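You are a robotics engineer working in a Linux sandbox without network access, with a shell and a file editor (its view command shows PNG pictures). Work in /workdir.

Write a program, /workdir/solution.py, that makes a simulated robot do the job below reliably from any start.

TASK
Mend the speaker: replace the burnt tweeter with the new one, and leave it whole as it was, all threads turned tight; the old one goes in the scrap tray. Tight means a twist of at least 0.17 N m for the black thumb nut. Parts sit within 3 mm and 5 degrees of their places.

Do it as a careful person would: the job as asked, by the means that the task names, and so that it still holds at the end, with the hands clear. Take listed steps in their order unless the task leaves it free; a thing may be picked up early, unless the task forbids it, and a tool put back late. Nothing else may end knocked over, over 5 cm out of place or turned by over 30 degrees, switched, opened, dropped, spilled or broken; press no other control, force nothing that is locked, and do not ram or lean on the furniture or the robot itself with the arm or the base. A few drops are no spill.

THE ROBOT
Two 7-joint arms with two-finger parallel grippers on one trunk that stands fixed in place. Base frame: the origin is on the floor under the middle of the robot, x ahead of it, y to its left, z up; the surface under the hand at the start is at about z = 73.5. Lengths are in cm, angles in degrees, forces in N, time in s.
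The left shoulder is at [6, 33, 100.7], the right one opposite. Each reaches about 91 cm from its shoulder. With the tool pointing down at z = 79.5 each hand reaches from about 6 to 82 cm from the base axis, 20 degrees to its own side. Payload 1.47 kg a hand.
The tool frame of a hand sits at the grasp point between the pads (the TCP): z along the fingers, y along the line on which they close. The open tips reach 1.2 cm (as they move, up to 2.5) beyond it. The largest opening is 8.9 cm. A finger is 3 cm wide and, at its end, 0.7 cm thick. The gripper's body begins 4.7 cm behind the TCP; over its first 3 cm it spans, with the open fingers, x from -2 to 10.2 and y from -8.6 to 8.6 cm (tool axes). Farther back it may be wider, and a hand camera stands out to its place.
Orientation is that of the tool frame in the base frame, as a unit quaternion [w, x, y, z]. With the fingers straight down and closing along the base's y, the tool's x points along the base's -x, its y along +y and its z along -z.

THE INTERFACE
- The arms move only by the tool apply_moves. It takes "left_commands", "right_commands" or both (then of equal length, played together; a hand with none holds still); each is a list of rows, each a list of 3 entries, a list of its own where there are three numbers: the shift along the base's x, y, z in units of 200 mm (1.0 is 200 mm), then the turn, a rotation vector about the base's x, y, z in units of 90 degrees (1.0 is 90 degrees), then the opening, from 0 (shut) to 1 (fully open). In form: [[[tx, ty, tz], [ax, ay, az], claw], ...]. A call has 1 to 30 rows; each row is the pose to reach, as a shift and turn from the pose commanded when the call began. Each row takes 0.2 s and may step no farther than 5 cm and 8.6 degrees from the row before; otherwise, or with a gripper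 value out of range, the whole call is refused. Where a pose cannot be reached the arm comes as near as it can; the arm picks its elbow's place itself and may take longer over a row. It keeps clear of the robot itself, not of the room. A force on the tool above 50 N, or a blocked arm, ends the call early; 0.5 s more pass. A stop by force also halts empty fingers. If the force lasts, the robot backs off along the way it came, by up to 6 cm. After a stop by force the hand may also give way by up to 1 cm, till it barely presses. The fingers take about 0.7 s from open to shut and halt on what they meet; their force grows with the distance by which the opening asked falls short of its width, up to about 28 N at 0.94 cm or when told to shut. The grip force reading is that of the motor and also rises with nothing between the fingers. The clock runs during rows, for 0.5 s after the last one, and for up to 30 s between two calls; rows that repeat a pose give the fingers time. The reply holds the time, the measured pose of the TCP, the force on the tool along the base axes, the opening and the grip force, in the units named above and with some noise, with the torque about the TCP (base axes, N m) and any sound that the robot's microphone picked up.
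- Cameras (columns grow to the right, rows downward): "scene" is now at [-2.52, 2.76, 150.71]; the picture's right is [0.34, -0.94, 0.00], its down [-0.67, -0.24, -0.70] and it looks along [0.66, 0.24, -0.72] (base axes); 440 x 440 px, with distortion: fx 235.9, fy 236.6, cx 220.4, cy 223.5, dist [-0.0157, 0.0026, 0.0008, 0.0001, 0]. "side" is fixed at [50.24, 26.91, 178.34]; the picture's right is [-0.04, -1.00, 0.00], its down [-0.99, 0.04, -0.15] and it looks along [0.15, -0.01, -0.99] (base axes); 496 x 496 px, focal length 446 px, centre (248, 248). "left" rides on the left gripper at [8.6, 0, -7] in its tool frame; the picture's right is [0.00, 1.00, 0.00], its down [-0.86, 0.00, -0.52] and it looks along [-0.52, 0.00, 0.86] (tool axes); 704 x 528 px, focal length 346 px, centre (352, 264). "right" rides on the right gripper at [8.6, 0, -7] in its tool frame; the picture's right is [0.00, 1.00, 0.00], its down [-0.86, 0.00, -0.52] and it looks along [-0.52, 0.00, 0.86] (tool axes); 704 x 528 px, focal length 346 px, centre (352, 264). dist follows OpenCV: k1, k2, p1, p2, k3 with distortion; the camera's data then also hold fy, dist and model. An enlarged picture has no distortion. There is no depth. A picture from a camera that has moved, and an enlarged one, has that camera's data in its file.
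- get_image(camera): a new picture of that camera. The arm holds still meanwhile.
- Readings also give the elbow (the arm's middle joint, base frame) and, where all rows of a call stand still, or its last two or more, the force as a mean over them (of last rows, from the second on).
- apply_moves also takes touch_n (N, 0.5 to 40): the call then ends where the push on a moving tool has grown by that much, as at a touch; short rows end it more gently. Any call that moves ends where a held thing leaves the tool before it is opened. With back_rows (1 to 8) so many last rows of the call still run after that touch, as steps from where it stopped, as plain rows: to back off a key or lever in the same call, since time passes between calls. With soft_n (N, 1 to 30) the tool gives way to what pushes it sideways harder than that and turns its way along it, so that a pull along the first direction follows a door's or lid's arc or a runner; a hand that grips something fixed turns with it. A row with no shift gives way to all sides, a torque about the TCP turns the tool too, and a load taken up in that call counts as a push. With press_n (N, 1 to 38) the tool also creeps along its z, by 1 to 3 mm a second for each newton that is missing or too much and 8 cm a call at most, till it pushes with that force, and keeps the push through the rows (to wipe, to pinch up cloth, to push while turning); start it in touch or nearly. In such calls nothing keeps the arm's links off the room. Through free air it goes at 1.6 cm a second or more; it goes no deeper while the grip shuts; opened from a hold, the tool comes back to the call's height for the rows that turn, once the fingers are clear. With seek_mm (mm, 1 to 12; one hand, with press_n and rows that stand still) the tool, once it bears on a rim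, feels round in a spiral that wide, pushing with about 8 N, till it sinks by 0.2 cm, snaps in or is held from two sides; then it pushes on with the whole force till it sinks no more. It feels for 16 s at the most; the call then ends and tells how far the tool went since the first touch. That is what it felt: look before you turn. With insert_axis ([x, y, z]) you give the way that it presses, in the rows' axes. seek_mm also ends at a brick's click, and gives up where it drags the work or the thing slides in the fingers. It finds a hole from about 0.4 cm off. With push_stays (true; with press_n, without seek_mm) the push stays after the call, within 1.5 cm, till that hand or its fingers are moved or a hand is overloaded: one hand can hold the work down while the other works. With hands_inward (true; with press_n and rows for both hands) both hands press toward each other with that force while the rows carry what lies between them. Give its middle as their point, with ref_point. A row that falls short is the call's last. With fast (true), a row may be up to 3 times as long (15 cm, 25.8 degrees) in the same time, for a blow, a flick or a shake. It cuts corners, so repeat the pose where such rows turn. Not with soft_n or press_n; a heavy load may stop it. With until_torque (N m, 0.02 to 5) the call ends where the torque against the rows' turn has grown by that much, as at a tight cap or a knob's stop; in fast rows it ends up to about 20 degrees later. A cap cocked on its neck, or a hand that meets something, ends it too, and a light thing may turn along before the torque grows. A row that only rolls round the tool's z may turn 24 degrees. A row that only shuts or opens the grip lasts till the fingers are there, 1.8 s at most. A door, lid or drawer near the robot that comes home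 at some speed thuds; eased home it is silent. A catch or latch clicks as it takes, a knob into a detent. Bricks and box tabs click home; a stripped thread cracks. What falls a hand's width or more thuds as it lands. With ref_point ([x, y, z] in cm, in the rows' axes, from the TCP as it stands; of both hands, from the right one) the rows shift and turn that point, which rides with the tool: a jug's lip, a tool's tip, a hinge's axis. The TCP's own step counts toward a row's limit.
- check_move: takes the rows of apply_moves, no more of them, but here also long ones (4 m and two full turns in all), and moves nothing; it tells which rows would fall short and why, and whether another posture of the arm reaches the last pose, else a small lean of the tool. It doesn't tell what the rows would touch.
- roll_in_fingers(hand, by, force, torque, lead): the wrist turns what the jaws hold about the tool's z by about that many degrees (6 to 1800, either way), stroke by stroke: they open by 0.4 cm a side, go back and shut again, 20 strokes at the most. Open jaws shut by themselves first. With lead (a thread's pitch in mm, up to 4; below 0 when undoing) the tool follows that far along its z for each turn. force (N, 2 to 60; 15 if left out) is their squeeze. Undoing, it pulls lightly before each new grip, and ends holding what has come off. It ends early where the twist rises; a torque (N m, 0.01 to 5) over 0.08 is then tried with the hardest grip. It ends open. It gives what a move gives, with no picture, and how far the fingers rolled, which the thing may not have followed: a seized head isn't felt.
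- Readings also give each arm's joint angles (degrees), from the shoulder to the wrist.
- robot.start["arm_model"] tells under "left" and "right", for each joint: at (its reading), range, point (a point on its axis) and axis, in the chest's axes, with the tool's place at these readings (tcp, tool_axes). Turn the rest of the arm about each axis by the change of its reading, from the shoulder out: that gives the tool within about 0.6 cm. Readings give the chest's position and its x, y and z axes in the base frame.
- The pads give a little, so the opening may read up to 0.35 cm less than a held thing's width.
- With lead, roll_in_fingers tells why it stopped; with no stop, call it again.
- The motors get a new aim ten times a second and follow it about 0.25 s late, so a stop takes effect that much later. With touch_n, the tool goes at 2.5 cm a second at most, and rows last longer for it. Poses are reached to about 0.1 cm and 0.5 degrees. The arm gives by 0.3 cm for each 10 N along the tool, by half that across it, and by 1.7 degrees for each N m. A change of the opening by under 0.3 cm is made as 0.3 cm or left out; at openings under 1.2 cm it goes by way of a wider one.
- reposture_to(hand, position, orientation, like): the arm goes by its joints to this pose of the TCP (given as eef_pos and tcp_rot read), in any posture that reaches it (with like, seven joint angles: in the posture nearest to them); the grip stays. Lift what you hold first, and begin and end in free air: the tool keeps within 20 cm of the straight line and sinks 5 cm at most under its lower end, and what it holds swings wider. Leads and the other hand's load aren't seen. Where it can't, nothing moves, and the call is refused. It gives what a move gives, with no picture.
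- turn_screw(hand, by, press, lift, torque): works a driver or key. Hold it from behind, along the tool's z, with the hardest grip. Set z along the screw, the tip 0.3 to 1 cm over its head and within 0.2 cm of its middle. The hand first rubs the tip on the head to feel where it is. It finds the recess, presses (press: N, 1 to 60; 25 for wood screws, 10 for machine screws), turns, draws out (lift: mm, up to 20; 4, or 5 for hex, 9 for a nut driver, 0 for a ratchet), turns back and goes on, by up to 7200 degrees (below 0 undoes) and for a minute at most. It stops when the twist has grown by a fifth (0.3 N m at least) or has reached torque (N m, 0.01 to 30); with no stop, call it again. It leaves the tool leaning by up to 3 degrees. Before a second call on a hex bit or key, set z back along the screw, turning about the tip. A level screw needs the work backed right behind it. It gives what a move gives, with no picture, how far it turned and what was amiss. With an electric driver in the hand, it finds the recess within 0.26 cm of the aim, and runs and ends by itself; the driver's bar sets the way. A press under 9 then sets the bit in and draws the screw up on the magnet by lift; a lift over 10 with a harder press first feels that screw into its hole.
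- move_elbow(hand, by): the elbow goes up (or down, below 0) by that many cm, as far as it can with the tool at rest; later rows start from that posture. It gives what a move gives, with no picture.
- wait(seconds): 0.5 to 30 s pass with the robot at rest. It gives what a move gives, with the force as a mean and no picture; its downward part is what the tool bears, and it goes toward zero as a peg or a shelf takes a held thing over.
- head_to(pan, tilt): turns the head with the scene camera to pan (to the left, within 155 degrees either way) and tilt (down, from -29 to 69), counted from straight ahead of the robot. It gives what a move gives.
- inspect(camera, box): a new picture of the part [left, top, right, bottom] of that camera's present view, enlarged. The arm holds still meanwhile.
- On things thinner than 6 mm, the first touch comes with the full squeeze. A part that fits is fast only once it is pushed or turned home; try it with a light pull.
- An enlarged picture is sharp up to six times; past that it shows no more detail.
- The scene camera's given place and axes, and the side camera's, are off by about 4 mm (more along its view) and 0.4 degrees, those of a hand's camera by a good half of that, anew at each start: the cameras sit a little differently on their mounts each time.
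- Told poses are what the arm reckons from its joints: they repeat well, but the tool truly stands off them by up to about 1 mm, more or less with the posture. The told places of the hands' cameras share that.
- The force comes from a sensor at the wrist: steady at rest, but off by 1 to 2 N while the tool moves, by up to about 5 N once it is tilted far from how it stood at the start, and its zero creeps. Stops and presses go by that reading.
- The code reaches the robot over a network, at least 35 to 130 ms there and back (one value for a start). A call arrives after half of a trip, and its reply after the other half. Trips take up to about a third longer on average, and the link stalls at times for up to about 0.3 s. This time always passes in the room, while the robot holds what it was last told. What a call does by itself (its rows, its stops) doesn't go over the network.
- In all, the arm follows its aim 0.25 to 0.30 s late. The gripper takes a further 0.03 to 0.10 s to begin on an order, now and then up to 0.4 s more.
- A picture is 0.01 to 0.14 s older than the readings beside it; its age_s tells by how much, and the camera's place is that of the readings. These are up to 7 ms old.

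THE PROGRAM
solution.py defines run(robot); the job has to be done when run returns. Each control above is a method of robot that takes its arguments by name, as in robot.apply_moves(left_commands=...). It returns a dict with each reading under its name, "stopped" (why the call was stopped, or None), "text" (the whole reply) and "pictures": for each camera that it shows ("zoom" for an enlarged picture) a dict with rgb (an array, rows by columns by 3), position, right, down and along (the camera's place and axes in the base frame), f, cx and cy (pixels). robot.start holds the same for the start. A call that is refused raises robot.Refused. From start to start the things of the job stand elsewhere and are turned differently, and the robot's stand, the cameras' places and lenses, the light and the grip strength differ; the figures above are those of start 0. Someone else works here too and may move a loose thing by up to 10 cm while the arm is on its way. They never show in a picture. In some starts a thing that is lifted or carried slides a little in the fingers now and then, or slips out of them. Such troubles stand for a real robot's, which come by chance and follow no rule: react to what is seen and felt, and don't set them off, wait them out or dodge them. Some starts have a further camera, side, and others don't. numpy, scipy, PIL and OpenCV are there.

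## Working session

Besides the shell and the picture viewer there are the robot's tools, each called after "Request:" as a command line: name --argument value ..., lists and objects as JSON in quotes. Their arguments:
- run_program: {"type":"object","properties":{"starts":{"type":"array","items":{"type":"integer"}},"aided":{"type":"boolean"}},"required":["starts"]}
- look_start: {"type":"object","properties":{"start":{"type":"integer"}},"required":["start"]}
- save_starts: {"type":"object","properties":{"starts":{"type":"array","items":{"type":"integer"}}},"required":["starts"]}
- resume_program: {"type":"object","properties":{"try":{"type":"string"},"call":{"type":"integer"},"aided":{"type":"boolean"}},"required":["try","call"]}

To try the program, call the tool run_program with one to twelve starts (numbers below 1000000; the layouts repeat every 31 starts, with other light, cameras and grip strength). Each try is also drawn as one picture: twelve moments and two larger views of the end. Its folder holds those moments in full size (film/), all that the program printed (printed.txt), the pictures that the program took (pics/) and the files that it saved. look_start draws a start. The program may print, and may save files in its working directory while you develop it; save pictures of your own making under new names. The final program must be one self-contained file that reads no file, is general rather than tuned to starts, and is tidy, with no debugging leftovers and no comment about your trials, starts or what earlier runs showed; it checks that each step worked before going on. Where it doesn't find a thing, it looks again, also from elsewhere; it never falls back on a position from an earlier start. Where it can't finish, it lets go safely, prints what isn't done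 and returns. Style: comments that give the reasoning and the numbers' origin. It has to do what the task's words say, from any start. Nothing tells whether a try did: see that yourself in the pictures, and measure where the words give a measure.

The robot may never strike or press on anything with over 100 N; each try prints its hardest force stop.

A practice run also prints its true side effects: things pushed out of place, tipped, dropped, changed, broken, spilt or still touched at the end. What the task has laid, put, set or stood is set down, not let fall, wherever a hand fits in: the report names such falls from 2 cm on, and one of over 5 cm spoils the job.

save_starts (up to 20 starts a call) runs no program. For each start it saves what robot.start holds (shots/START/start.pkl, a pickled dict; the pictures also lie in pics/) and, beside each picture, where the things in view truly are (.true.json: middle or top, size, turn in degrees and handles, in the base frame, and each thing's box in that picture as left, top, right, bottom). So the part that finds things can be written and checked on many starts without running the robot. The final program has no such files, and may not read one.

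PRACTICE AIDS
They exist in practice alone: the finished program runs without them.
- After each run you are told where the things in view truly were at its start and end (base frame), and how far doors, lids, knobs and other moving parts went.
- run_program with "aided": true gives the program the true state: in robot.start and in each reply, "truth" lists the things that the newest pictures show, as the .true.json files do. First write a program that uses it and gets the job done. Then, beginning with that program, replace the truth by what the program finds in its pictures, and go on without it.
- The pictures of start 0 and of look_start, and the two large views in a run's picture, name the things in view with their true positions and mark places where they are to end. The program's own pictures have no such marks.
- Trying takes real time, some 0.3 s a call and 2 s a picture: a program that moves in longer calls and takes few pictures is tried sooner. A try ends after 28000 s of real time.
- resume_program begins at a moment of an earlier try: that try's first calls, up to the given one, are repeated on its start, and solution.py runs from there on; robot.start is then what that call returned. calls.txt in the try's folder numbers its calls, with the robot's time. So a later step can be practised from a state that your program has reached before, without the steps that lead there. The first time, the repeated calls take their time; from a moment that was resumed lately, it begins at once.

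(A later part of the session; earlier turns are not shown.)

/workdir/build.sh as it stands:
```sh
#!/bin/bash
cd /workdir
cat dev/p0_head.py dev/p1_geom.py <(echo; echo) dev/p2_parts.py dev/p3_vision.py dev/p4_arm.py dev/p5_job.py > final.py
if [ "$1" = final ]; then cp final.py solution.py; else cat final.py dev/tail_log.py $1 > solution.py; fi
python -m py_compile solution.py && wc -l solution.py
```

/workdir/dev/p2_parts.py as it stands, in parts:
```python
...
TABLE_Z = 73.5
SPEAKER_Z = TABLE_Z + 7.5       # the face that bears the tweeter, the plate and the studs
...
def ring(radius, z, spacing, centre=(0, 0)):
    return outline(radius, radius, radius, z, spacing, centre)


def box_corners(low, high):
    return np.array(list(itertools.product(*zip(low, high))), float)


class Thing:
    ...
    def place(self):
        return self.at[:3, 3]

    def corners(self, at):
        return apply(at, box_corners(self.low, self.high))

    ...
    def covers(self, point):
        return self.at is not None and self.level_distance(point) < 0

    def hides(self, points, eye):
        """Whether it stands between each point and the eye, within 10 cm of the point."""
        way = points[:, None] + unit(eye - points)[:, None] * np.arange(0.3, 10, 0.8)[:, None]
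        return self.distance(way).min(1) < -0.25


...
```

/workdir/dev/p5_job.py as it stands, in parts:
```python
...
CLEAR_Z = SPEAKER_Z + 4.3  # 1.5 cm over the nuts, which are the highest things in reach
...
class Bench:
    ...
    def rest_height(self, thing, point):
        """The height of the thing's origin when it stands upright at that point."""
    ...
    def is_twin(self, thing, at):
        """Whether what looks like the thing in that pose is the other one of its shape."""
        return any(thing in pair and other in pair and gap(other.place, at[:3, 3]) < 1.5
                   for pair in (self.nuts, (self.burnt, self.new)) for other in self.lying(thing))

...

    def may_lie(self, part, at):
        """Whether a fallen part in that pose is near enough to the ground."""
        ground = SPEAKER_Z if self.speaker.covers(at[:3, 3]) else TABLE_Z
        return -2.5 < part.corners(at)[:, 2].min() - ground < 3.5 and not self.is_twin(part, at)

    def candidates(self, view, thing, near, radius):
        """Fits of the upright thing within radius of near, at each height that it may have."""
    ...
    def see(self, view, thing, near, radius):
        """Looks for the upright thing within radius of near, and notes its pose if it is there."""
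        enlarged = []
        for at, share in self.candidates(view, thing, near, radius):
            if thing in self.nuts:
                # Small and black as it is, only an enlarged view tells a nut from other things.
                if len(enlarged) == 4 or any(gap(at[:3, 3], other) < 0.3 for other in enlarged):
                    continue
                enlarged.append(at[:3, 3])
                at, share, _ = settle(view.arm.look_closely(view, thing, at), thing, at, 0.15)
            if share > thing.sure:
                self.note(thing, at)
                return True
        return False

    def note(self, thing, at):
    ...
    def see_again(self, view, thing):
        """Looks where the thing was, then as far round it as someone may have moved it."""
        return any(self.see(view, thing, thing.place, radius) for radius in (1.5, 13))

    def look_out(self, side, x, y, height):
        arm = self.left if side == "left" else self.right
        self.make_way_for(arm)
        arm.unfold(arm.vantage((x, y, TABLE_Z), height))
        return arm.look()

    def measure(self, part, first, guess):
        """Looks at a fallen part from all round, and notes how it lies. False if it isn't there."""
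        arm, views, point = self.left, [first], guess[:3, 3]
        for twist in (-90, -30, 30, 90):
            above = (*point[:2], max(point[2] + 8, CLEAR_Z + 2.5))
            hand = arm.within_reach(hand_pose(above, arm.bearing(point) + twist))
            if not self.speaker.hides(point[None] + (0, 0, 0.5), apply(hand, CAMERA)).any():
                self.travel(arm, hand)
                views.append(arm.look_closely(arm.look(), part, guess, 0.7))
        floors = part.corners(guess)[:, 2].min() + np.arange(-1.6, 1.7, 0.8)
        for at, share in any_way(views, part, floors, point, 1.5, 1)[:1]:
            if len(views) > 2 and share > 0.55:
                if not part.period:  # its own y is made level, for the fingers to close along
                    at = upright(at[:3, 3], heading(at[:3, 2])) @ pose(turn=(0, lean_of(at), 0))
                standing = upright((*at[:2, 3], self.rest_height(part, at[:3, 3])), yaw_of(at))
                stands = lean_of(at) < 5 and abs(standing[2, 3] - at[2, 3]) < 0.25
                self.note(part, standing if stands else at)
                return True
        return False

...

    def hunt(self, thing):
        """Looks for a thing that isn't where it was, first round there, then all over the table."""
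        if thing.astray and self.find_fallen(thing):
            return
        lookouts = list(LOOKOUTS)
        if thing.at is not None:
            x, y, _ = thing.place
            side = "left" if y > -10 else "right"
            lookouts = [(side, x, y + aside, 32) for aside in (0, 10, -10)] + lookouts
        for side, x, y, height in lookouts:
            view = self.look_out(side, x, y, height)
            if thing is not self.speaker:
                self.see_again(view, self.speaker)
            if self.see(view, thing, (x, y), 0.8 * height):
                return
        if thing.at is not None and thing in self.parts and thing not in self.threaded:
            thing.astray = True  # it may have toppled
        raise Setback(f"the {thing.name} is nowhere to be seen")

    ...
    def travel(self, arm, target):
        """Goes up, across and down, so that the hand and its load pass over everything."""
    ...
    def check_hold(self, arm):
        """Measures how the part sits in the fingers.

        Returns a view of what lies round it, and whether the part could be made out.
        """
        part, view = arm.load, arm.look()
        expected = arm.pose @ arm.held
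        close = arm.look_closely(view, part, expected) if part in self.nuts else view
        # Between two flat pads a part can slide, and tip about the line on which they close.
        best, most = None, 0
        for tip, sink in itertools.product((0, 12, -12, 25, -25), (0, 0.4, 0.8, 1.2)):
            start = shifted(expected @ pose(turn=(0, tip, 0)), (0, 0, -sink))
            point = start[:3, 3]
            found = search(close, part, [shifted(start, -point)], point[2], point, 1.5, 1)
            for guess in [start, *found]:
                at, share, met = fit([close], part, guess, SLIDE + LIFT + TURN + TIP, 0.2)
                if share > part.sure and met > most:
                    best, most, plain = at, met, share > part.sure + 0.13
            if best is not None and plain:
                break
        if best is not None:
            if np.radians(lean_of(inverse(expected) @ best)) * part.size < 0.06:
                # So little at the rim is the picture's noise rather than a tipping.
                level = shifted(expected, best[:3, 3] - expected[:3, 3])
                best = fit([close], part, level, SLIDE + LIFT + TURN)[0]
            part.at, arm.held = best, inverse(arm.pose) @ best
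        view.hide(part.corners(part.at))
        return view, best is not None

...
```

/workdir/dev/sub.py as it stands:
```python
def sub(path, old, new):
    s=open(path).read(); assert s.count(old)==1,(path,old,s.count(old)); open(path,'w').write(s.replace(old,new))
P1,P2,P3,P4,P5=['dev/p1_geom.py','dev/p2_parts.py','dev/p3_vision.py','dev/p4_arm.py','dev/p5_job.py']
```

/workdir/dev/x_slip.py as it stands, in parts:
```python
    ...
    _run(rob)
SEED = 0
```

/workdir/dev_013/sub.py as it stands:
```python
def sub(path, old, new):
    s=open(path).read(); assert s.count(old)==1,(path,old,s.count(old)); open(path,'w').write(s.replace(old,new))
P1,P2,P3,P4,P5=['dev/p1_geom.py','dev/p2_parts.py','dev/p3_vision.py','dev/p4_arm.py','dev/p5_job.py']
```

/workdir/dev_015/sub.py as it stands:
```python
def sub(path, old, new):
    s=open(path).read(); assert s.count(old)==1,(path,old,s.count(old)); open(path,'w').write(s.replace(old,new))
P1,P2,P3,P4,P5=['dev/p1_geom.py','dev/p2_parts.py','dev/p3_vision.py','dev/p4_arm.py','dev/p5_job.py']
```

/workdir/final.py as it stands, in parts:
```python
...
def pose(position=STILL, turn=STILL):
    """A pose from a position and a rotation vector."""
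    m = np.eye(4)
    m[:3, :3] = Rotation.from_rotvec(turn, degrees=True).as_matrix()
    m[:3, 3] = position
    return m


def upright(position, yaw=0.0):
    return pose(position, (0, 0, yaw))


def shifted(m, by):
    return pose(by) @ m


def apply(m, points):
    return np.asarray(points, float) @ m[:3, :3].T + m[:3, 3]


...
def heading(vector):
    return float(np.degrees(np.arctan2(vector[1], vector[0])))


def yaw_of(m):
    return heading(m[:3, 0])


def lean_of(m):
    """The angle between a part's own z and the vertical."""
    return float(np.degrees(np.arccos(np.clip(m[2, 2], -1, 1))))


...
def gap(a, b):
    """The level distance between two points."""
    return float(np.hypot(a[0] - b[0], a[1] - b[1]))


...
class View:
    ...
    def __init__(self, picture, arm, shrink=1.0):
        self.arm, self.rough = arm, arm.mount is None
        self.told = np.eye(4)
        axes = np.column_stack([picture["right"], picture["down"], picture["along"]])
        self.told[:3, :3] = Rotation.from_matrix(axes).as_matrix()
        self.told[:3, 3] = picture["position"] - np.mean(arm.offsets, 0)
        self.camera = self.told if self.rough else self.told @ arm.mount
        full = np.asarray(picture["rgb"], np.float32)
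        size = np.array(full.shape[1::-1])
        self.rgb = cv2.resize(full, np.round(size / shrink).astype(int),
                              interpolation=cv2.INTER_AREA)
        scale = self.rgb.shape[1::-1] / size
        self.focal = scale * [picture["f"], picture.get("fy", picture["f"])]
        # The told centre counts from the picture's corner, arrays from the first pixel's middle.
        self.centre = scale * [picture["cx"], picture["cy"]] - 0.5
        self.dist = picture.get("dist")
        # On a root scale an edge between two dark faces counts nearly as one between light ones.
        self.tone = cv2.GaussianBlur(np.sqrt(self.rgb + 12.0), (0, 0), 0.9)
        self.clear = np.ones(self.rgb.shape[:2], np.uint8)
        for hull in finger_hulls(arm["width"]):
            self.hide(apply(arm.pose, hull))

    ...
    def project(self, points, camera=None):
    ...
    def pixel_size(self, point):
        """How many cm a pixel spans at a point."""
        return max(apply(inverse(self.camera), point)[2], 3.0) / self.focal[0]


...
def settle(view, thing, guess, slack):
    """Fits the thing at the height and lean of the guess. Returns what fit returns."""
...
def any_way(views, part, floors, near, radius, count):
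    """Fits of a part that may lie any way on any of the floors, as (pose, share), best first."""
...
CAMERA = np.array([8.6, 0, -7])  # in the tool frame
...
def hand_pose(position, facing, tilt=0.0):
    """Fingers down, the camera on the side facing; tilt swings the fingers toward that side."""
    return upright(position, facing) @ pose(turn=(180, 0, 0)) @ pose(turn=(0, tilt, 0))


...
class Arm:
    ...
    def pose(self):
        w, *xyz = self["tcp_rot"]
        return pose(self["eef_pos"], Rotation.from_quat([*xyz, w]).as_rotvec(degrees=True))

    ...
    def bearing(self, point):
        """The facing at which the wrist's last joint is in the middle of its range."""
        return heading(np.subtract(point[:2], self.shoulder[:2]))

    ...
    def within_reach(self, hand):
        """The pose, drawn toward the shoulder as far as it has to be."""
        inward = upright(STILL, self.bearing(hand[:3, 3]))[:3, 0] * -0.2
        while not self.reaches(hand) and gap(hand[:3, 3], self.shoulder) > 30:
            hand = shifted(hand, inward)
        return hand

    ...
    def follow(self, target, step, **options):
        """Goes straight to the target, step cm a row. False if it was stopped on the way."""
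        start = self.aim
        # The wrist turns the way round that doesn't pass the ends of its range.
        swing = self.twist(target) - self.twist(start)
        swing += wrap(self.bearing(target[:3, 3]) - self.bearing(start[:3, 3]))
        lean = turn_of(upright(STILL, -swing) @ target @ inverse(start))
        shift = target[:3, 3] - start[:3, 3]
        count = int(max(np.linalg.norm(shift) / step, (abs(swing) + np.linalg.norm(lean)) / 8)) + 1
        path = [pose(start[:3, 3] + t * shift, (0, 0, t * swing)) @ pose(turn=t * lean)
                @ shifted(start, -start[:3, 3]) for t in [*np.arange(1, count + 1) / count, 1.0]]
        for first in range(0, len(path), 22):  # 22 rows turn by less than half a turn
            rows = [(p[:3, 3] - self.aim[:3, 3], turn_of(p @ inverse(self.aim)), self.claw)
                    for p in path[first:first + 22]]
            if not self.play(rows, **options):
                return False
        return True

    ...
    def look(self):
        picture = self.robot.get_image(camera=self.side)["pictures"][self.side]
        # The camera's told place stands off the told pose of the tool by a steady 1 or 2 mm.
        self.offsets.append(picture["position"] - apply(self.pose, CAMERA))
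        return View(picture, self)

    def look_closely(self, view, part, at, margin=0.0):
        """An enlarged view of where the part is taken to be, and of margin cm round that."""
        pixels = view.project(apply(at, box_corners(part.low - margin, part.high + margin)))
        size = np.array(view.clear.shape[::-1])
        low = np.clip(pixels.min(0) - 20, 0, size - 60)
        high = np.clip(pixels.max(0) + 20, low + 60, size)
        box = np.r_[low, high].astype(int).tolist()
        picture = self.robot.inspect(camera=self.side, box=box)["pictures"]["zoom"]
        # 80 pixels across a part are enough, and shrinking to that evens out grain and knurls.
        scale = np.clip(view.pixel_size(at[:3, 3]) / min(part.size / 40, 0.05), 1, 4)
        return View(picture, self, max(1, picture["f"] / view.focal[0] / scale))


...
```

View /workdir/pics/a.png

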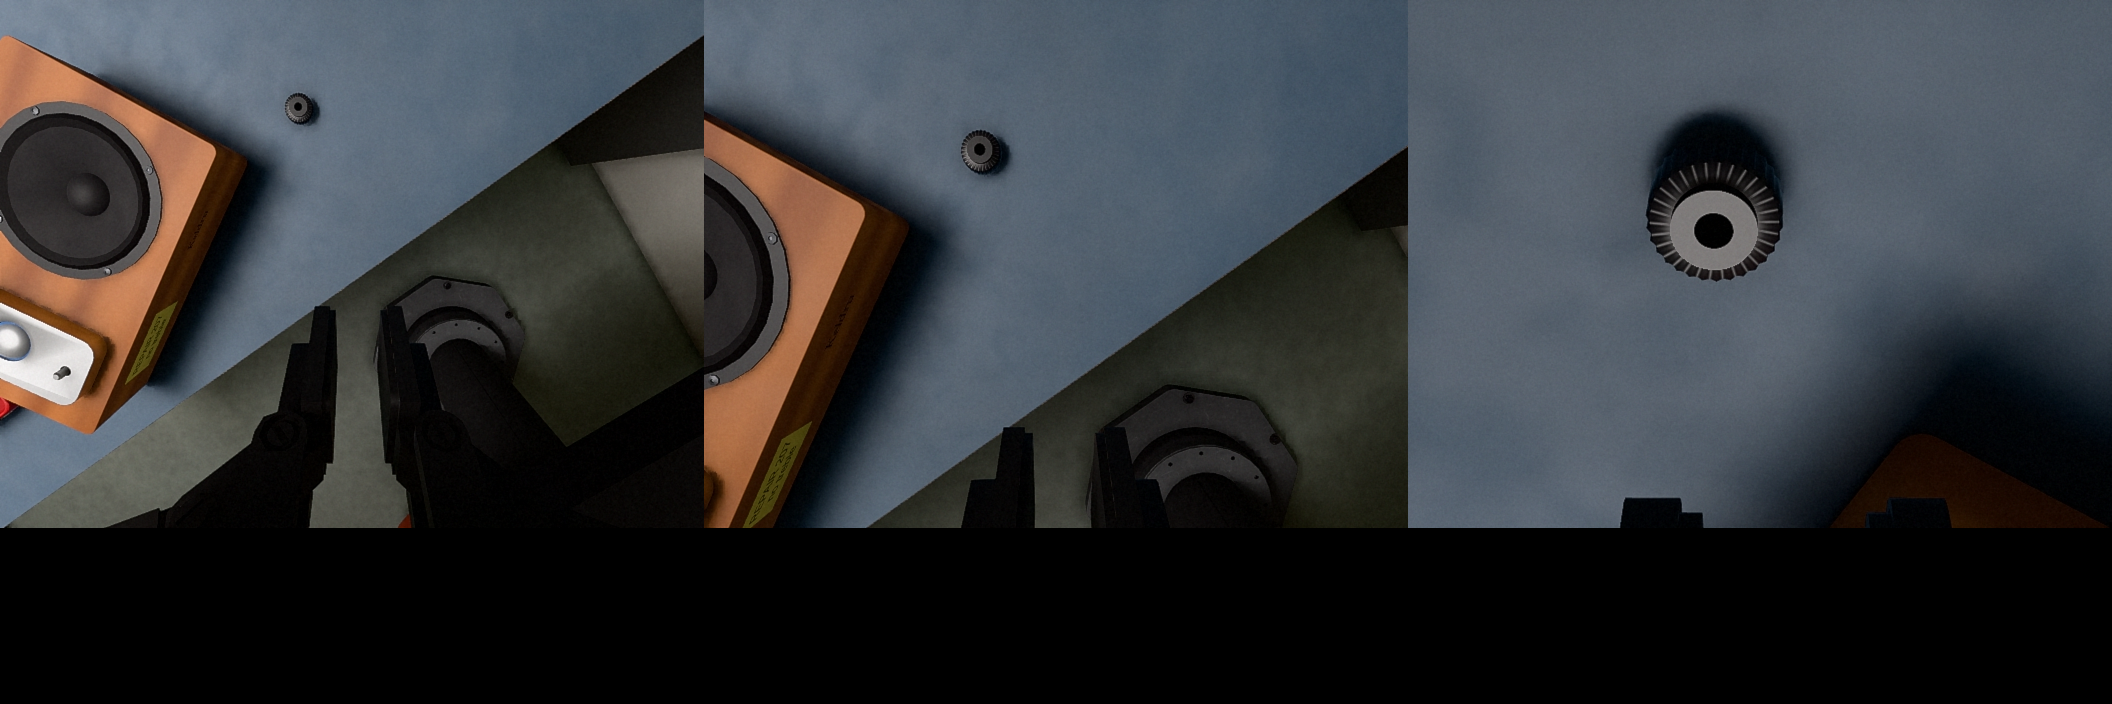

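```bash
cd /workdir && python - <<'E'
exec(open('dev/sub.py').read())
sub(P4,'''    def look_closely(self, view, part, at, margin=0.0):
        """An enlarged view of where the part is taken to be, and of margin cm round that."""
        pixels = view.project(apply(at, box_corners(part.low - margin, part.high + margin)))
''','''    def look_closely(self, view, part, points):
        """An enlarged view of the region with these points, as fine as the part needs it."""
        pixels = view.project(points)
''')
sub(P4,"view.pixel_size(at[:3, 3]) / min(part.size / 40","view.pixel_size(points.mean(0)) / min(part.size / 40")
sub(P4,'''        path = [pose(start[:3, 3] + t * shift, (0, 0, t * swing)) @ pose(turn=t * lean)
                @ shifted(start, -start[:3, 3]) for t in [*np.arange(1, count + 1) / count, 1.0]]
''','''        path = [pose(start[:3, 3] + t * shift, (0, 0, t * swing)) @ pose(turn=t * lean)
                @ shifted(start, -start[:3, 3]) for t in np.arange(1, count) / count]
        if np.linalg.norm(lean) > 3:  # between two poses in reach, a tilting hand may leave it
            path = [self.within_reach(hand) for hand in path]
        path += [target, target]
''')
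sub(P5,'''                at, share, _ = settle(view.arm.look_closely(view, thing, at), thing, at, 0.15)
''','''                close = view.arm.look_closely(view, thing, thing.corners(at))
                at, share, _ = settle(close, thing, at, 0.15)
''')
sub(P5,"arm.look_closely(view, part, expected) if part in self.nuts else view","arm.look_closely(view, part, part.corners(expected)) if part in self.nuts else view")
sub(P5,'''    def may_lie(self, part, at):
        """Whether a fallen part in that pose is near enough to the ground."""
        ground = SPEAKER_Z if self.speaker.covers(at[:3, 3]) else TABLE_Z
        return -2.5 < part.corners(at)[:, 2].min() - ground < 3.5 and not self.is_twin(part, at)

''','')
s=open(P5).read(); a=s.index('    def measure'); b=s.index('    def hunt')
s=s[:a]+'''    def measure(self, part, first, point):
        """Looks from all round at a part that fell near a point of the ground.

        Notes how it lies, or returns False if it isn't there.
        """
        arm, views = self.left, [first]
        region = box_corners(point - part.size * np.array([1.3, 1.3, 0]), point + 1.3 * part.size)
        for twist in (-90, -30, 30, 90):
            above = (*point[:2], max(point[2] + 9, CLEAR_Z + 2.5))
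            hand = arm.within_reach(hand_pose(above, arm.bearing(point) + twist))
            if not self.speaker.hides(point[None] + (0, 0, 1), apply(hand, CAMERA)).any():
                self.travel(arm, hand)
                views.append(arm.look_closely(arm.look(), part, region))
        # It may hang in the tweeter's hole, or lie on the plate, a stud or the tray's rim.
        floors = point[2] + np.arange(-1.6, 2.5, 0.8)
        for at, share in any_way(views, part, floors, point, 1.5, 1)[:1]:
            if len(views) > 2 and share > 0.55:
                if not part.period:  # its own y is made level, for the fingers to close along
                    at = upright(at[:3, 3], heading(at[:3, 2])) @ pose(turn=(0, lean_of(at), 0))
                standing = upright((*at[:2, 3], self.rest_height(part, at[:3, 3])), yaw_of(at))
                stands = lean_of(at) < 5 and abs(standing[2, 3] - at[2, 3]) < 0.25
                self.note(part, standing if stands else at)
                return True
        return False

    def find_fallen(self, part):
        """Searches patch by patch for a part that may lie any way, the nearest patches first."""
        floors = [TABLE_Z + 0.2, TABLE_Z + 2.2, SPEAKER_Z, SPEAKER_Z + 1.6]
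        for aside in sorted(itertools.product((0, 12, -12), repeat=2), key=np.linalg.norm):
            middle, tried = part.place[:2] + aside, []
            view = self.look_out("left", *middle, 32)
            self.see_again(view, self.speaker)
            patch = ring(7 + part.size, TABLE_Z + 4, 2, middle)[:, :3]
            close = self.left.look_closely(view, part, patch)
            for at, share in any_way([close], part, floors, middle, 8, 3):
                point = np.array([*at[:2, 3], SPEAKER_Z if self.speaker.covers(at[:3, 3]) else TABLE_Z])
                if (share > 0.62 and -2.5 < part.corners(at)[:, 2].min() - point[2] < 3.5
                        and not self.is_twin(part, at) and len(tried) < 3
                        and all(gap(point, other) > part.size for other in tried)):
                    if self.measure(part, close, point):
                        return True
                    tried.append(point)
        return False

'''+s[b:]
open(P5,'w').write(s)
E
sed -i 's/^SEED = 0/SEED = 0/' dev/x_slip.py; ./build.sh dev/x_slip.py; grep -n "near nut slipped" -B3 runs/018_start4/log.txt | head -3 | cut -c1-80; tail -3 runs/018_start4/calls.txt | cut -c1-200
```

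```text
1672 solution.py
616-493 t883.7 set_claw<close_on<pick_up<pick_up<fetch l [56.52, -3.58, 76.21] f
617-494 t885.8 pick_up<pick_up<fetch<start_nut l [56.47, -3.54, 78.91] f-90.3 l0
618-495 t887.3 move<travel<line_up<start_nut l [56.43, -3.56, 88.0] f-90.3 l0.1 
779 1463.9 s apply_moves
780 1466.5 s apply_moves
781 1468.1 s apply_moves
```

Request:
run_program --starts '[4,2,3,6,7,12]' --aided true

```text
start 4: the program ran to its end; ended at 1290 s after 659 calls; force stops 0; side effects: tr burnt was dropped, not set down; picture: runs/019_start4/film.png
truly, at the start (base frame, cm): cherry wall speaker middle [65.8, 16.5, 78.3], turned -64.0 degrees; new tweeter middle [67.8, -4.2, 75.1], turned -28.0 degrees; aluminium face plate middle [62.8, 22.6, 81.7], turned -64.0 degrees; black thumb nut middle [58.8, 20.6, 83.1], turned -64.0 degrees; black thumb nut middle [66.9, 24.6, 83.1], turned -64.0 degrees; burnt tweeter middle [62.8, 22.6, 80.8], turned -64.0 degrees; scrap top [66.0, 39.5, 73.9], turned -90.0 degrees; scrap tray middle [66.0, 39.5, 74.7], turned -90.0 degrees
truly, at the end (base frame, cm): cherry wall speaker middle [65.7, 16.5, 78.3], turned -64.0 degrees; new tweeter middle [62.7, 22.6, 80.8], turned 62.0 degrees; aluminium face plate middle [62.8, 22.6, 81.7], turned -64.0 degrees; black thumb nut middle [58.7, 20.7, 83.1], turned 130.0 degrees; black thumb nut middle [66.8, 24.6, 83.1], turned -2.0 degrees; burnt tweeter middle [66.3, 39.6, 75.5], turned -162.0 degrees; scrap top [66.0, 39.5, 73.9], turned -90.0 degrees; scrap tray middle [66.0, 39.5, 74.7], turned -90.0 degrees
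Done: find the speaker, the tray and the new tweeter.
Done: measure the speaker.
Done: take off the near nut.
SLIP far nut hover 45
Trouble: the far nut slipped out of the fingers.
Done: take off the far nut.
SLIP face plate lift 0
Trouble: the face plate slipped out of the fingers.
Trouble: the face plate slipped out of the fingers.
Done: take off the face plate.
SLIP burnt tweeter lift 0
Trouble: the burnt tweeter slipped out of the fingers.
Trouble: the burnt tweeter slipped out of the fingers.
Done: put the burnt tweeter in the scrap tray.
Done: put the new tweeter in.
Trouble: the face plate slipped out of the fingers.
Done: put the face plate back.
Done: screw the far nut tight.
Done: screw the near nut tight.
Done: slide the speaker back.

start 2: the program ran to its end; ended at 822 s after 454 calls; force stops 0; side effects: none; picture: runs/019_start2/film.png
truly, at the start (base frame, cm): cherry wall speaker middle [72.6, 22.5, 78.3], turned -62.0 degrees; new tweeter middle [68.9, 0.4, 75.1], turned 106.0 degrees; aluminium face plate middle [69.5, 28.5, 81.7], turned -62.0 degrees; black thumb nut middle [65.5, 26.5, 83.1], turned -62.0 degrees; black thumb nut middle [73.5, 30.6, 83.1], turned -62.0 degrees; burnt tweeter middle [69.5, 28.5, 80.8], turned -62.0 degrees; scrap top [71.0, 44.5, 73.9], turned -90.0 degrees; scrap tray middle [71.0, 44.5, 74.7], turned -90.0 degrees
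truly, at the end (base frame, cm): cherry wall speaker middle [72.6, 22.5, 78.3], turned -62.0 degrees; new tweeter middle [69.4, 28.6, 80.8], turned -178.0 degrees; aluminium face plate middle [69.4, 28.6, 81.7], turned -63.0 degrees; black thumb nut middle [65.4, 26.5, 83.1], turned 89.0 degrees; black thumb nut middle [73.4, 30.7, 83.1], turned 78.0 degrees; burnt tweeter middle [70.9, 44.6, 75.5], turned -53.0 degrees; scrap top [71.0, 44.5, 73.9], turned -90.0 degrees; scrap tray middle [71.0, 44.5, 74.7], turned -90.0 degrees; leaflet middle [99.2, 43.9, 86.8], turned -84.0 degrees
Done: find the speaker, the tray and the new tweeter.
Done: measure the speaker.
Done: take off the near nut.
Done: take off the far nut.
Done: take off the face plate.
Done: put the burnt tweeter in the scrap tray.
SLIP new tweeter lift 0
Trouble: the new tweeter slipped out of the fingers.
Done: put the new tweeter in.
SLIP face plate hover 0
Trouble: the face plate slipped out of the fingers.
Done: put the face plate back.
Done: screw the far nut tight.
Done: screw the near nut tight.
Done: slide the speaker back.

start 3: the program ran to its end; ended at 802 s after 436 calls; force stops 0; side effects: none; picture: runs/019_start3/film.png
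truly, at the start (base frame, cm): cherry wall speaker middle [69.0, 7.8, 78.3], turned -74.0 degrees; new tweeter middle [53.5, -1.3, 75.1], turned 57.0 degrees; aluminium face plate middle [67.0, 14.4, 81.7], turned -74.0 degrees; black thumb nut middle [62.7, 13.1, 83.1], turned -74.0 degrees; black thumb nut middle [71.4, 15.6, 83.1], turned -74.0 degrees; burnt tweeter middle [67.0, 14.4, 80.8], turned -74.0 degrees; scrap top [66.0, 39.5, 73.9], turned -90.0 degrees; scrap tray middle [66.0, 39.5, 74.7], turned -90.0 degrees
truly, at the end (base frame, cm): cherry wall speaker middle [68.9, 7.9, 78.3], turned -73.0 degrees; new tweeter middle [66.9, 14.4, 80.8], turned 104.0 degrees; aluminium face plate middle [67.0, 14.4, 81.7], turned -73.0 degrees; black thumb nut middle [62.6, 13.1, 83.1], turned 38.0 degrees; black thumb nut middle [71.3, 15.7, 83.1], turned -15.0 degrees; burnt tweeter middle [65.9, 39.6, 75.5], turned -53.0 degrees; scrap top [66.0, 39.5, 73.9], turned -90.0 degrees; scrap tray middle [66.0, 39.5, 74.7], turned -90.0 degrees; leaflet middle [97.4, 35.2, 86.8], turned -91.0 degrees
Done: find the speaker, the tray and the new tweeter.
Done: measure the speaker.
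Done: take off the near nut.
Done: take off the far nut.
SLIP face plate hover 0
Trouble: the face plate slipped out of the fingers.
Done: take off the face plate.
Done: put the burnt tweeter in the scrap tray.
Done: put the new tweeter in.
Done: put the face plate back.
Done: screw the far nut tight.
SLIP near nut lift 0
Trouble: the near nut slipped out of the fingers.
Done: screw the near nut tight.
Done: slide the speaker back.

start 6: the program ran to its end; ended at 4350 s after 1975 calls; force stops 0; side effects: none; picture: runs/019_start6/film.png
truly, at the start (base frame, cm): cherry wall speaker middle [71.0, 20.6, 78.3], turned -84.0 degrees; new tweeter middle [59.7, 1.7, 75.1], turned 116.0 degrees; aluminium face plate middle [70.3, 27.3, 81.7], turned -84.0 degrees; black thumb nut middle [65.8, 26.9, 83.1], turned -84.0 degrees; black thumb nut middle [74.7, 27.8, 83.1], turned -84.0 degrees; burnt tweeter middle [70.3, 27.3, 80.8], turned -84.0 degrees; scrap top [66.0, 44.5, 73.9], turned -90.0 degrees; scrap tray middle [66.0, 44.5, 74.7], turned -90.0 degrees
truly, at the end (base frame, cm): cherry wall speaker middle [70.9, 20.6, 78.3], turned -84.0 degrees; new tweeter middle [70.2, 27.3, 80.8], turned -123.0 degrees; aluminium face plate middle [70.3, 27.3, 81.7], turned -84.0 degrees; black thumb nut middle [67.1, 28.6, 83.6], turned 146.0 degrees; black thumb nut middle [74.7, 27.8, 83.1], turned 50.0 degrees; burnt tweeter middle [65.9, 44.6, 75.5], turned -73.0 degrees; scrap top [66.0, 44.5, 73.9], turned -90.0 degrees
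Done: find the speaker, the tray and the new tweeter.
Done: measure the speaker.
Done: take off the near nut.
Done: take off the far nut.
Done: take off the face plate.
Done: put the burnt tweeter in the scrap tray.
SLIP new tweeter lift 0
Trouble: the new tweeter slipped out of the fingers.
Trouble: the new tweeter is nowhere to be seen.
Trouble: the new tweeter is nowhere to be seen.
Done: put the new tweeter in.
Done: put the face plate back.
Done: screw the far nut tight.
SLIP near nut hover 0
Trouble: the near nut slipped out of the fingers.
Trouble: the near nut is nowhere to be seen.
Trouble: the near nut is nowhere to be seen.
Trouble: the near nut is nowhere to be seen.
Trouble: the near nut is nowhere to be seen.
Trouble: the near nut is nowhere to be seen.
Trouble: the near nut is nowhere to be seen.
Trouble: the near nut is nowhere to be seen.
Not done: screw the near nut tight; slide the speaker back

start 7: the program ran to its end; ended at 2163 s after 854 calls; force stops 0; side effects: none; picture: runs/019_start7/film.png
truly, at the start (base frame, cm): cherry wall speaker middle [65.8, 5.5, 78.3], turned -102.0 degrees; new tweeter middle [57.1, -19.5, 75.1], turned -148.0 degrees; aluminium face plate middle [67.2, 12.2, 81.7], turned -102.0 degrees; black thumb nut middle [62.8, 13.1, 83.1], turned -102.0 degrees; black thumb nut middle [71.6, 11.2, 83.1], turned -102.0 degrees; burnt tweeter middle [67.2, 12.2, 80.8], turned -102.0 degrees; scrap top [66.0, 39.5, 73.9], turned -90.0 degrees
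truly, at the end (base frame, cm): cherry wall speaker middle [65.8, 5.6, 78.3], turned -102.0 degrees; new tweeter middle [57.1, -19.5, 75.1], turned -148.0 degrees; aluminium face plate middle [67.1, 12.2, 81.7], turned -102.0 degrees; black thumb nut middle [70.4, 27.0, 74.2], turned 117.0 degrees; black thumb nut middle [63.9, 24.9, 74.7], turned -98.0 degrees; burnt tweeter middle [67.1, 12.2, 80.8], turned -102.0 degrees; scrap top [66.0, 39.5, 73.9], turned -90.0 degrees; scrap tray middle [66.0, 39.5, 74.7], turned -90.0 degrees; leaflet middle [98.6, -12.0, 86.8], turned 90.0 degrees
Done: find the speaker, the tray and the new tweeter.
Done: measure the speaker.
SLIP near nut hover 0
Trouble: the near nut slipped out of the fingers.
Done: take off the near nut.
SLIP far nut lift 0
Trouble: the far nut slipped out of the fingers.
Trouble: the far nut is nowhere to be seen.
Trouble: the far nut is nowhere to be seen.
Trouble: the far nut is nowhere to be seen.
Trouble: no hand gets at the far nut.
Trouble: no hand gets at the far nut.
Trouble: no hand gets at the far nut.
Trouble: no hand gets at the far nut.
Not done: take off the far nut; take off the face plate; put the burnt tweeter in the scrap tray; put the new tweeter in; put the face plate back; screw the far nut tight; screw the near nut tight; slide the speaker back

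start 12: the program ran to its end; ended at 1556 s after 617 calls; force stops 0; side effects: none; picture: runs/019_start12/film.png
truly, at the start (base frame, cm): cherry wall speaker middle [74.6, 19.6, 78.3], turned -64.0 degrees; new tweeter middle [75.2, -2.3, 75.1], turned 137.0 degrees; aluminium face plate middle [71.7, 25.7, 81.7], turned -64.0 degrees; black thumb nut middle [67.6, 23.7, 83.1], turned -64.0 degrees; black thumb nut middle [75.7, 27.7, 83.1], turned -64.0 degrees; burnt tweeter middle [71.7, 25.7, 80.8], turned -64.0 degrees; scrap top [71.0, 44.5, 73.9], turned -90.0 degrees; scrap tray middle [71.0, 44.5, 74.7], turned -90.0 degrees
truly, at the end (base frame, cm): cherry wall speaker middle [74.6, 19.6, 78.3], turned -64.0 degrees; new tweeter middle [75.2, -2.3, 75.1], turned 137.0 degrees; aluminium face plate middle [64.0, 65.5, 74.2], turned -61.0 degrees; black thumb nut middle [62.0, 1.1, 74.2], turned 38.0 degrees; black thumb nut middle [67.5, 56.6, 74.2], turned 81.0 degrees; burnt tweeter middle [72.4, 44.7, 76.0], turned -69.0 degrees; scrap top [71.0, 44.5, 73.9], turned -90.0 degrees
Done: find the speaker, the tray and the new tweeter.
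Done: measure the speaker.
Done: take off the near nut.
SLIP far nut hover 45
Trouble: the far nut slipped out of the fingers.
Done: take off the far nut.
SLIP face plate hover 0
Trouble: the face plate slipped out of the fingers.
Done: take off the face plate.
SLIP burnt tweeter hover 60
Trouble: the burnt tweeter slipped out of the fingers.
Trouble: the burnt tweeter is nowhere to be seen.
Trouble: the burnt tweeter is nowhere to be seen.
Trouble: the burnt tweeter is nowhere to be seen.
Trouble: the burnt tweeter is nowhere to be seen.
Trouble: the burnt tweeter is nowhere to be seen.
Trouble: the burnt tweeter is nowhere to be seen.
Trouble: the burnt tweeter is nowhere to be seen.
Not done: put the burnt tweeter in the scrap tray; put the new tweeter in; put the face plate back; screw the far nut tight; screw the near nut tight; slide the speaker back
```

```bash
cd /workdir && f() { awk "/$2/{n++} n>=$3" runs/$1/log.txt | grep -v "^[0-9]* \(get_image\|inspect\)\|move<travel<measure\|see speaker\|unfold<" | sed 's/np.float32//g' | head -$4 | cut -c1-${5:-210}; echo ------; }; f 019_start4 "burnt tweeter slipped" 2 16; f 019_start6 "SLIP" 1 12;  f 019_start6 "SLIP" 2 14; f 019_start7 "SLIP" 2 14; f 019_start12 SLIP 3 14
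```

```text
## Trouble: the burnt tweeter slipped out of the fingers.
365 t766.9 set_claw<back_off l [66.37, 39.32, 89.65] f6.2 l3.1 F [-0.6, 0.0, -0.7] T 0.03 w 1.5 g 0.0
    any_way 1 [([67.7, 38.6, 75.9], 67, 0.85), ([67.3, 38.8, 79.4], 70, 0.5), ([62.5, 41.3, 83.2], 68, 0.51), ([67.7, 38.4, 78.6], 65, 0.42)]
    any_way 5 [([67.7, 38.6, 76.1], 67, 0.83), ([67.7, 38.6, 76.1], 67, 0.83), ([67.5, 38.6, 74.5], 68, 0.32), ([67.1, 38.1, 74.9], 35, 0.33)]
    measure burnt tweeter True [67.74 38.57 76.08] 67.1 TRUE [([67.6, 38.5, 76.0], -98.0, 68)]
382 t802.9 set_claw<approach<pick_up<pick_up<fetch l [67.75, 38.61, 87.8] f95.3 l0.4 F [-0.4, -0.2, -0.8] T 0.03 w 6.39 g 0.0
383 t805.2 move<travel<approach<pick_up l [69.06, 41.55, 87.74] f66.8 l20.1 F [-0.8, -0.5, -0.9] T 0.05 w 6.39 g 0.1
384 t806.5 move<travel<approach<pick_up l [69.01, 41.5, 83.85] f66.8 l20.1 F [-0.4, -0.5, -0.5] T 0.03 w 6.39 g 0.1
385 t807.6 move<close_on<pick_up<pick_up l [68.58, 40.64, 80.96] f66.6 l20.0 F [-0.5, -0.2, -0.8] T 0.04 w 6.39 g 0.2
386 t809.6 close_on<pick_up<pick_up<fetch l [68.18, 39.64, 78.25] f66.6 l20.0 F [-0.3, -0.4, -0.6] T 0.04 w 6.39 g 0.0
387 t811.5 set_claw<close_on<pick_up<pick_up<fetch l [68.19, 39.66, 78.26] f66.6 l20.0 F [-0.3, -0.3, -0.5] T 0.04 w 4.56 g 27.6
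388 t813.5 pick_up<pick_up<fetch<scrap_burnt_tweeter l [68.16, 39.64, 80.82] f66.6 l20.0 F [-0.3, -0.3, -2.0] T 0.03 w 4.56 g 27.4
389 t815.2 move<travel<set_aside<fetch l [68.19, 39.65, 90.39] f66.6 l19.9 F [-0.4, -0.4, -1.0] T 0.04 w 4.56 g 27.8
390 t819.1 move<travel<set_aside<fetch l [58.56, 51.47, 88.96] f19.2 l46.8 F [-1.1, -0.3, -1.8] T 0.03 w 4.56 g 27.9
391 t820.2 move<travel<set_aside<fetch l [58.47, 51.47, 86.18] f19.2 l47.1 F [-1.1, 0.0, -1.7] T -0.02 w 4.56 g 27.8
    held [-0.36  0.03  2.42] [ 0.82  0.   -0.57] [(0.94), (0.97)]
------
SLIP 199 new tweeter lift 0
200 t356.1 move<slip<pick_up<fetch l [59.76, 1.73, 81.4] f-15.2 l0.4 F [0.4, 0.7, -0.9] T 0.01 w 4.56 g 27.6
201 t357.1 move<slip<pick_up<fetch l [59.01, 2.26, 81.46] f-15.2 l0.4 F [0.5, 0.7, -0.9] T 0.01 w 4.56 g 28.1
202 t358.9 slip<pick_up<fetch<fit_new_tweeter l [59.02, 2.26, 81.45] f-15.2 l0.4 F [0.6, 0.7, 0.1] T 0.01 w 6.4 g 0.2
203 t360.1 set_claw<slip<pick_up<fetch<fit_new_tweeter l [59.02, 2.26, 81.46] f-15.2 l0.4 F [0.4, 0.8, 0.1] T 0.01 w 0.0 g 21.8
## Trouble: the new tweeter slipped out of the fingers.
204 t361.1 set_claw<back_off l [59.02, 2.26, 81.46] f-15.2 l0.4 F [0.5, 0.7, 0.1] T 0.01 w 1.48 g 0.0
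205 t363.7 back_off l [59.1, 2.25, 85.47] f-15.2 l0.4 F [0.2, 0.6, -0.1] T 0.0 w 1.48 g 0.1
    any_way 1 [([58.2, -0.1, 77.4], 67, 0.48), ([57.8, -1.7, 78.6], 76, 0.44), ([58.2, -0.1, 77.3], 67, 0.47), ([57.7, 0.1, 76.5], 35, 0.42)]
    any_way 1 [([61.4, 21.9, 76.2], 67, 0.3), ([62.4, 14.2, 79.5], 71, 0.28), ([62.6, 18.4, 76.1], 69, 0.28), ([62.9, 14.5, 76.3], 67, 0.28)]
    any_way 1 [([57.9, -2.1, 76.9], 30, 0.39), ([57.7, -1.3, 74.3], 25, 0.39), ([58.3, -1.4, 75.9], 18, 0.39), ([57.8, -1.4, 76.7], 65, 0.37)]
    any_way 1 [([75.3, 6.3, 77.4], 64, 0.27), ([74.6, 6.5, 76.2], 64, 0.27), ([74.4, 6.1, 78.5], 66, 0.28), ([73.3, 4.7, 84.9], 63, 0.26)]
------
SLIP 467 near nut hover 0
468 t888.2 move<slip<check_hold<line_up l [65.79, 26.99, 88.9] f38.9 l0.1 F [0.0, 1.1, -0.2] T 0.0 w 2.36 g 27.7
469 t889.1 move<slip<check_hold<line_up l [66.21, 27.55, 88.92] f38.9 l0.1 F [0.0, 1.1, -0.2] T 0.01 w 2.36 g 27.6
470 t890.9 slip<check_hold<line_up<start_nut<screw_on l [66.21, 27.56, 88.92] f38.9 l0.1 F [0.0, 1.1, -0.3] T 0.01 w 3.88 g 0.0
471 t892.1 set_claw<slip<check_hold<line_up<start_nut l [66.21, 27.56, 88.93] f38.9 l0.1 F [0.1, 1.1, -0.2] T 0.01 w 0.0 g 22.5
## Trouble: the near nut slipped out of the fingers.
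472 t893.3 set_claw<back_off l [66.21, 27.56, 88.93] f38.9 l0.1 F [0.0, 1.0, -0.2] T 0.02 w 1.48 g 0.0
    any_way 1 [([64.3, 27.0, 81.7], 85, 0.76), ([64.4, 25.9, 81.8], 85, 0.75), ([64.3, 26.9, 81.7], 85, 0.74), ([64.3, 27.2, 81.7], 85, 0.7)]
    any_way 5 [([64.3, 27.2, 82.0], 82, 0.4), ([64.2, 27.3, 81.3], 83, 0.36), ([64.0, 27.8, 80.3], 87, 0.39), ([62.8, 26.2, 83.0], 91, 0.32)]
    measure near nut False [66.21 27.55 86.15] 0.1 TRUE [([67.1, 28.6, 83.6], 146.0, 90), ([74.7, 27.8, 83.1], 50.0, 0)]
    any_way 5 [([70.6, 27.8, 80.2], 6, 0.43), ([70.4, 27.5, 81.0], 6, 0.42), ([70.3, 26.8, 80.8], 29, 0.42), ([70.4, 26.8, 81.7], 32, 0.39)]
    measure near nut False [66.21 27.55 86.15] 0.1 TRUE [([67.1, 28.6, 83.6], 146.0, 90), ([74.7, 27.8, 83.1], 50.0, 0)]
    any_way 1 [([59.9, 47.0, 77.6], 100, 0.7), ([65.9, 44.1, 79.5], 9, 0.86), ([70.3, 34.8, 81.6], 78, 0.7), ([66.0, 43.9, 80.7], 169, 0.86)]
    any_way 5 [([58.8, 47.8, 74.0], 96, 0.43), ([58.9, 45.4, 75.5], 95, 0.39), ([58.9, 45.5, 74.9], 96, 0.38), ([58.7, 47.9, 73.3], 92, 0.35)]
------
SLIP 154 far nut lift 0
155 t308.1 move<slip<pick_up<fetch l [71.69, 11.29, 88.04] f101.9 l0.2 F [0.2, 0.1, 0.2] T -0.01 w 2.32 g 28.3
156 t309.2 move<slip<pick_up<fetch l [72.38, 12.06, 88.11] f101.9 l0.2 F [0.1, -0.1, 0.3] T -0.01 w 2.32 g 28.4
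157 t311.0 slip<pick_up<fetch<take_off_nut l [72.38, 12.07, 88.1] f101.9 l0.2 F [0.0, -0.1, 0.4] T -0.01 w 3.97 g 0.0
158 t312.3 set_claw<slip<pick_up<fetch<take_off_nut l [72.38, 12.07, 88.1] f101.9 l0.2 F [0.2, -0.1, 0.4] T -0.01 w 0.0 g 20.2
## Trouble: the far nut slipped out of the fingers.
159 t313.4 set_claw<back_off l [72.38, 12.07, 88.1] f101.9 l0.2 F [0.3, -0.3, 0.3] T -0.01 w 1.48 g 0.0
160 t316.0 back_off l [72.41, 12.04, 92.11] f101.9 l0.2 F [0.2, 0.0, 0.2] T -0.01 w 1.48 g 0.0
    any_way 1 [([73.7, 15.7, 82.8], 178, 0.92), ([73.7, 15.7, 82.8], 178, 0.91), ([73.7, 15.7, 81.1], 3, 0.82), ([73.7, 15.7, 81.1], 3, 0.81)]
    any_way 5 [([73.7, 15.8, 82.4], 179, 0.81), ([73.7, 15.8, 80.7], 0, 0.77), ([73.6, 15.4, 80.7], 27, 0.49), ([73.7, 15.8, 81.8], 4, 0.46)]
    measure far nut True [73.71 15.77 82.45] 179.0 TRUE [([70.4, 27.0, 74.2], 117.0, 0), ([73.6, 15.8, 81.7], 60.0, 180)]
177 t355.9 set_claw<approach<pick_up<pick_up<fetch l [73.71, 15.7, 89.99] f75.6 l0.3 F [0.3, 0.1, 0.1] T -0.01 w 3.89 g 0.0
178 t357.4 move<travel<approach<pick_up l [73.95, 18.56, 89.36] f73.7 l20.2 F [0.4, -0.4, 0.4] T -0.04 w 3.89 g 0.1
179 t358.4 move<close_on<pick_up<pick_up l [74.21, 17.41, 86.44] f73.7 l20.1 F [0.5, -0.1, 0.6] T -0.04 w 3.89 g 0.0
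------
SLIP 242 burnt tweeter hover 60
243 t466.5 move<slip<check_hold<scrap_burnt_tweeter l [71.12, 44.55, 89.98] f9.8 l60.1 F [-0.2, 0.8, -1.2] T -0.12 w 4.57 g 27.6
244 t469.1 move<slip<check_hold<scrap_burnt_tweeter l [71.11, 44.56, 81.99] f9.8 l60.1 F [0.0, 0.9, -1.1] T -0.13 w 4.57 g 27.6 elbow [28.39, 43.3, 117.27] [-30.2, 46.9, 26.5, 119.7, 11.9, -45.2, -25.9]
245 t470.9 slip<check_hold<scrap_burnt_tweeter l [71.11, 44.55, 81.99] f9.8 l60.1 F [-0.1, 1.0, -0.2] T -0.14 w 6.37 g 0.1 elbow [28.39, 43.3, 117.27] [-30.2, 46.9, 26.5, 119.7, 11.9, -45.2, -25.9]
246 t472.1 set_claw<slip<check_hold<scrap_burnt_tweeter l [71.11, 44.55, 81.99] f9.8 l60.1 F [-0.2, 0.8, -0.4] T -0.13 w 0.0 g 22.7 elbow [28.39, 43.3, 117.27] [-30.2, 46.9, 26.5, 119.7, 11.9, -45.2, -25.9]
## Trouble: the burnt tweeter slipped out of the fingers.
247 t473.1 set_claw<back_off l [71.11, 44.56, 81.99] f9.8 l60.1 F [-0.1, 0.7, -0.3] T -0.11 w 1.48 g 0.1 elbow [28.39, 43.3, 117.27] [-30.2, 46.9, 26.5, 119.7, 11.9, -45.2, -25.9]
248 t475.8 back_off l [71.13, 44.53, 86.0] f9.8 l60.1 F [-0.4, 1.1, -0.4] T -0.16 w 1.48 g 0.1 elbow [26.49, 42.3, 120.19] [-30.4, 39.9, 27.0, 122.0, 14.3, -41.0, -25.4]
    any_way 1 [([72.3, 44.2, 76.6], 68, 0.46), ([68.5, 46.1, 84.9], 67, 0.44), ([72.2, 44.2, 78.3], 65, 0.41), ([70.4, 44.1, 75.3], 70, 0.39)]
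    any_way 1 [([65.2, 64.2, 75.9], 27, 0.33), ([74.9, 50.1, 85.9], 70, 0.34), ([73.8, 50.7, 86.1], 71, 0.32), ([75.6, 49.0, 79.2], 70, 0.34)]
    any_way 1 [([68.1, 39.7, 84.5], 69, 0.52), ([68.9, 38.6, 86.3], 68, 0.47), ([68.6, 38.7, 85.4], 68, 0.46), ([66.3, 39.8, 77.3], 70, 0.43)]
    any_way 1 [([78.5, 41.7, 76.6], 73, 0.57), ([79.3, 42.4, 78.5], 70, 0.4), ([79.3, 41.8, 77.0], 74, 0.39), ([78.8, 41.8, 78.6], 70, 0.39)]
    any_way 1 [([63.4, 41.5, 76.0], 68, 0.4), ([65.0, 41.6, 76.3], 66, 0.36), ([64.7, 46.1, 78.5], 69, 0.34), ([64.8, 41.9, 78.3], 69, 0.34)]
    any_way 1 [([92.7, 57.7, 80.2], 72, 0.62), ([92.9, 55.7, 77.6], 71, 0.46), ([79.4, 49.3, 79.7], 73, 0.49), ([79.9, 48.9, 82.9], 70, 0.37)]
------
```

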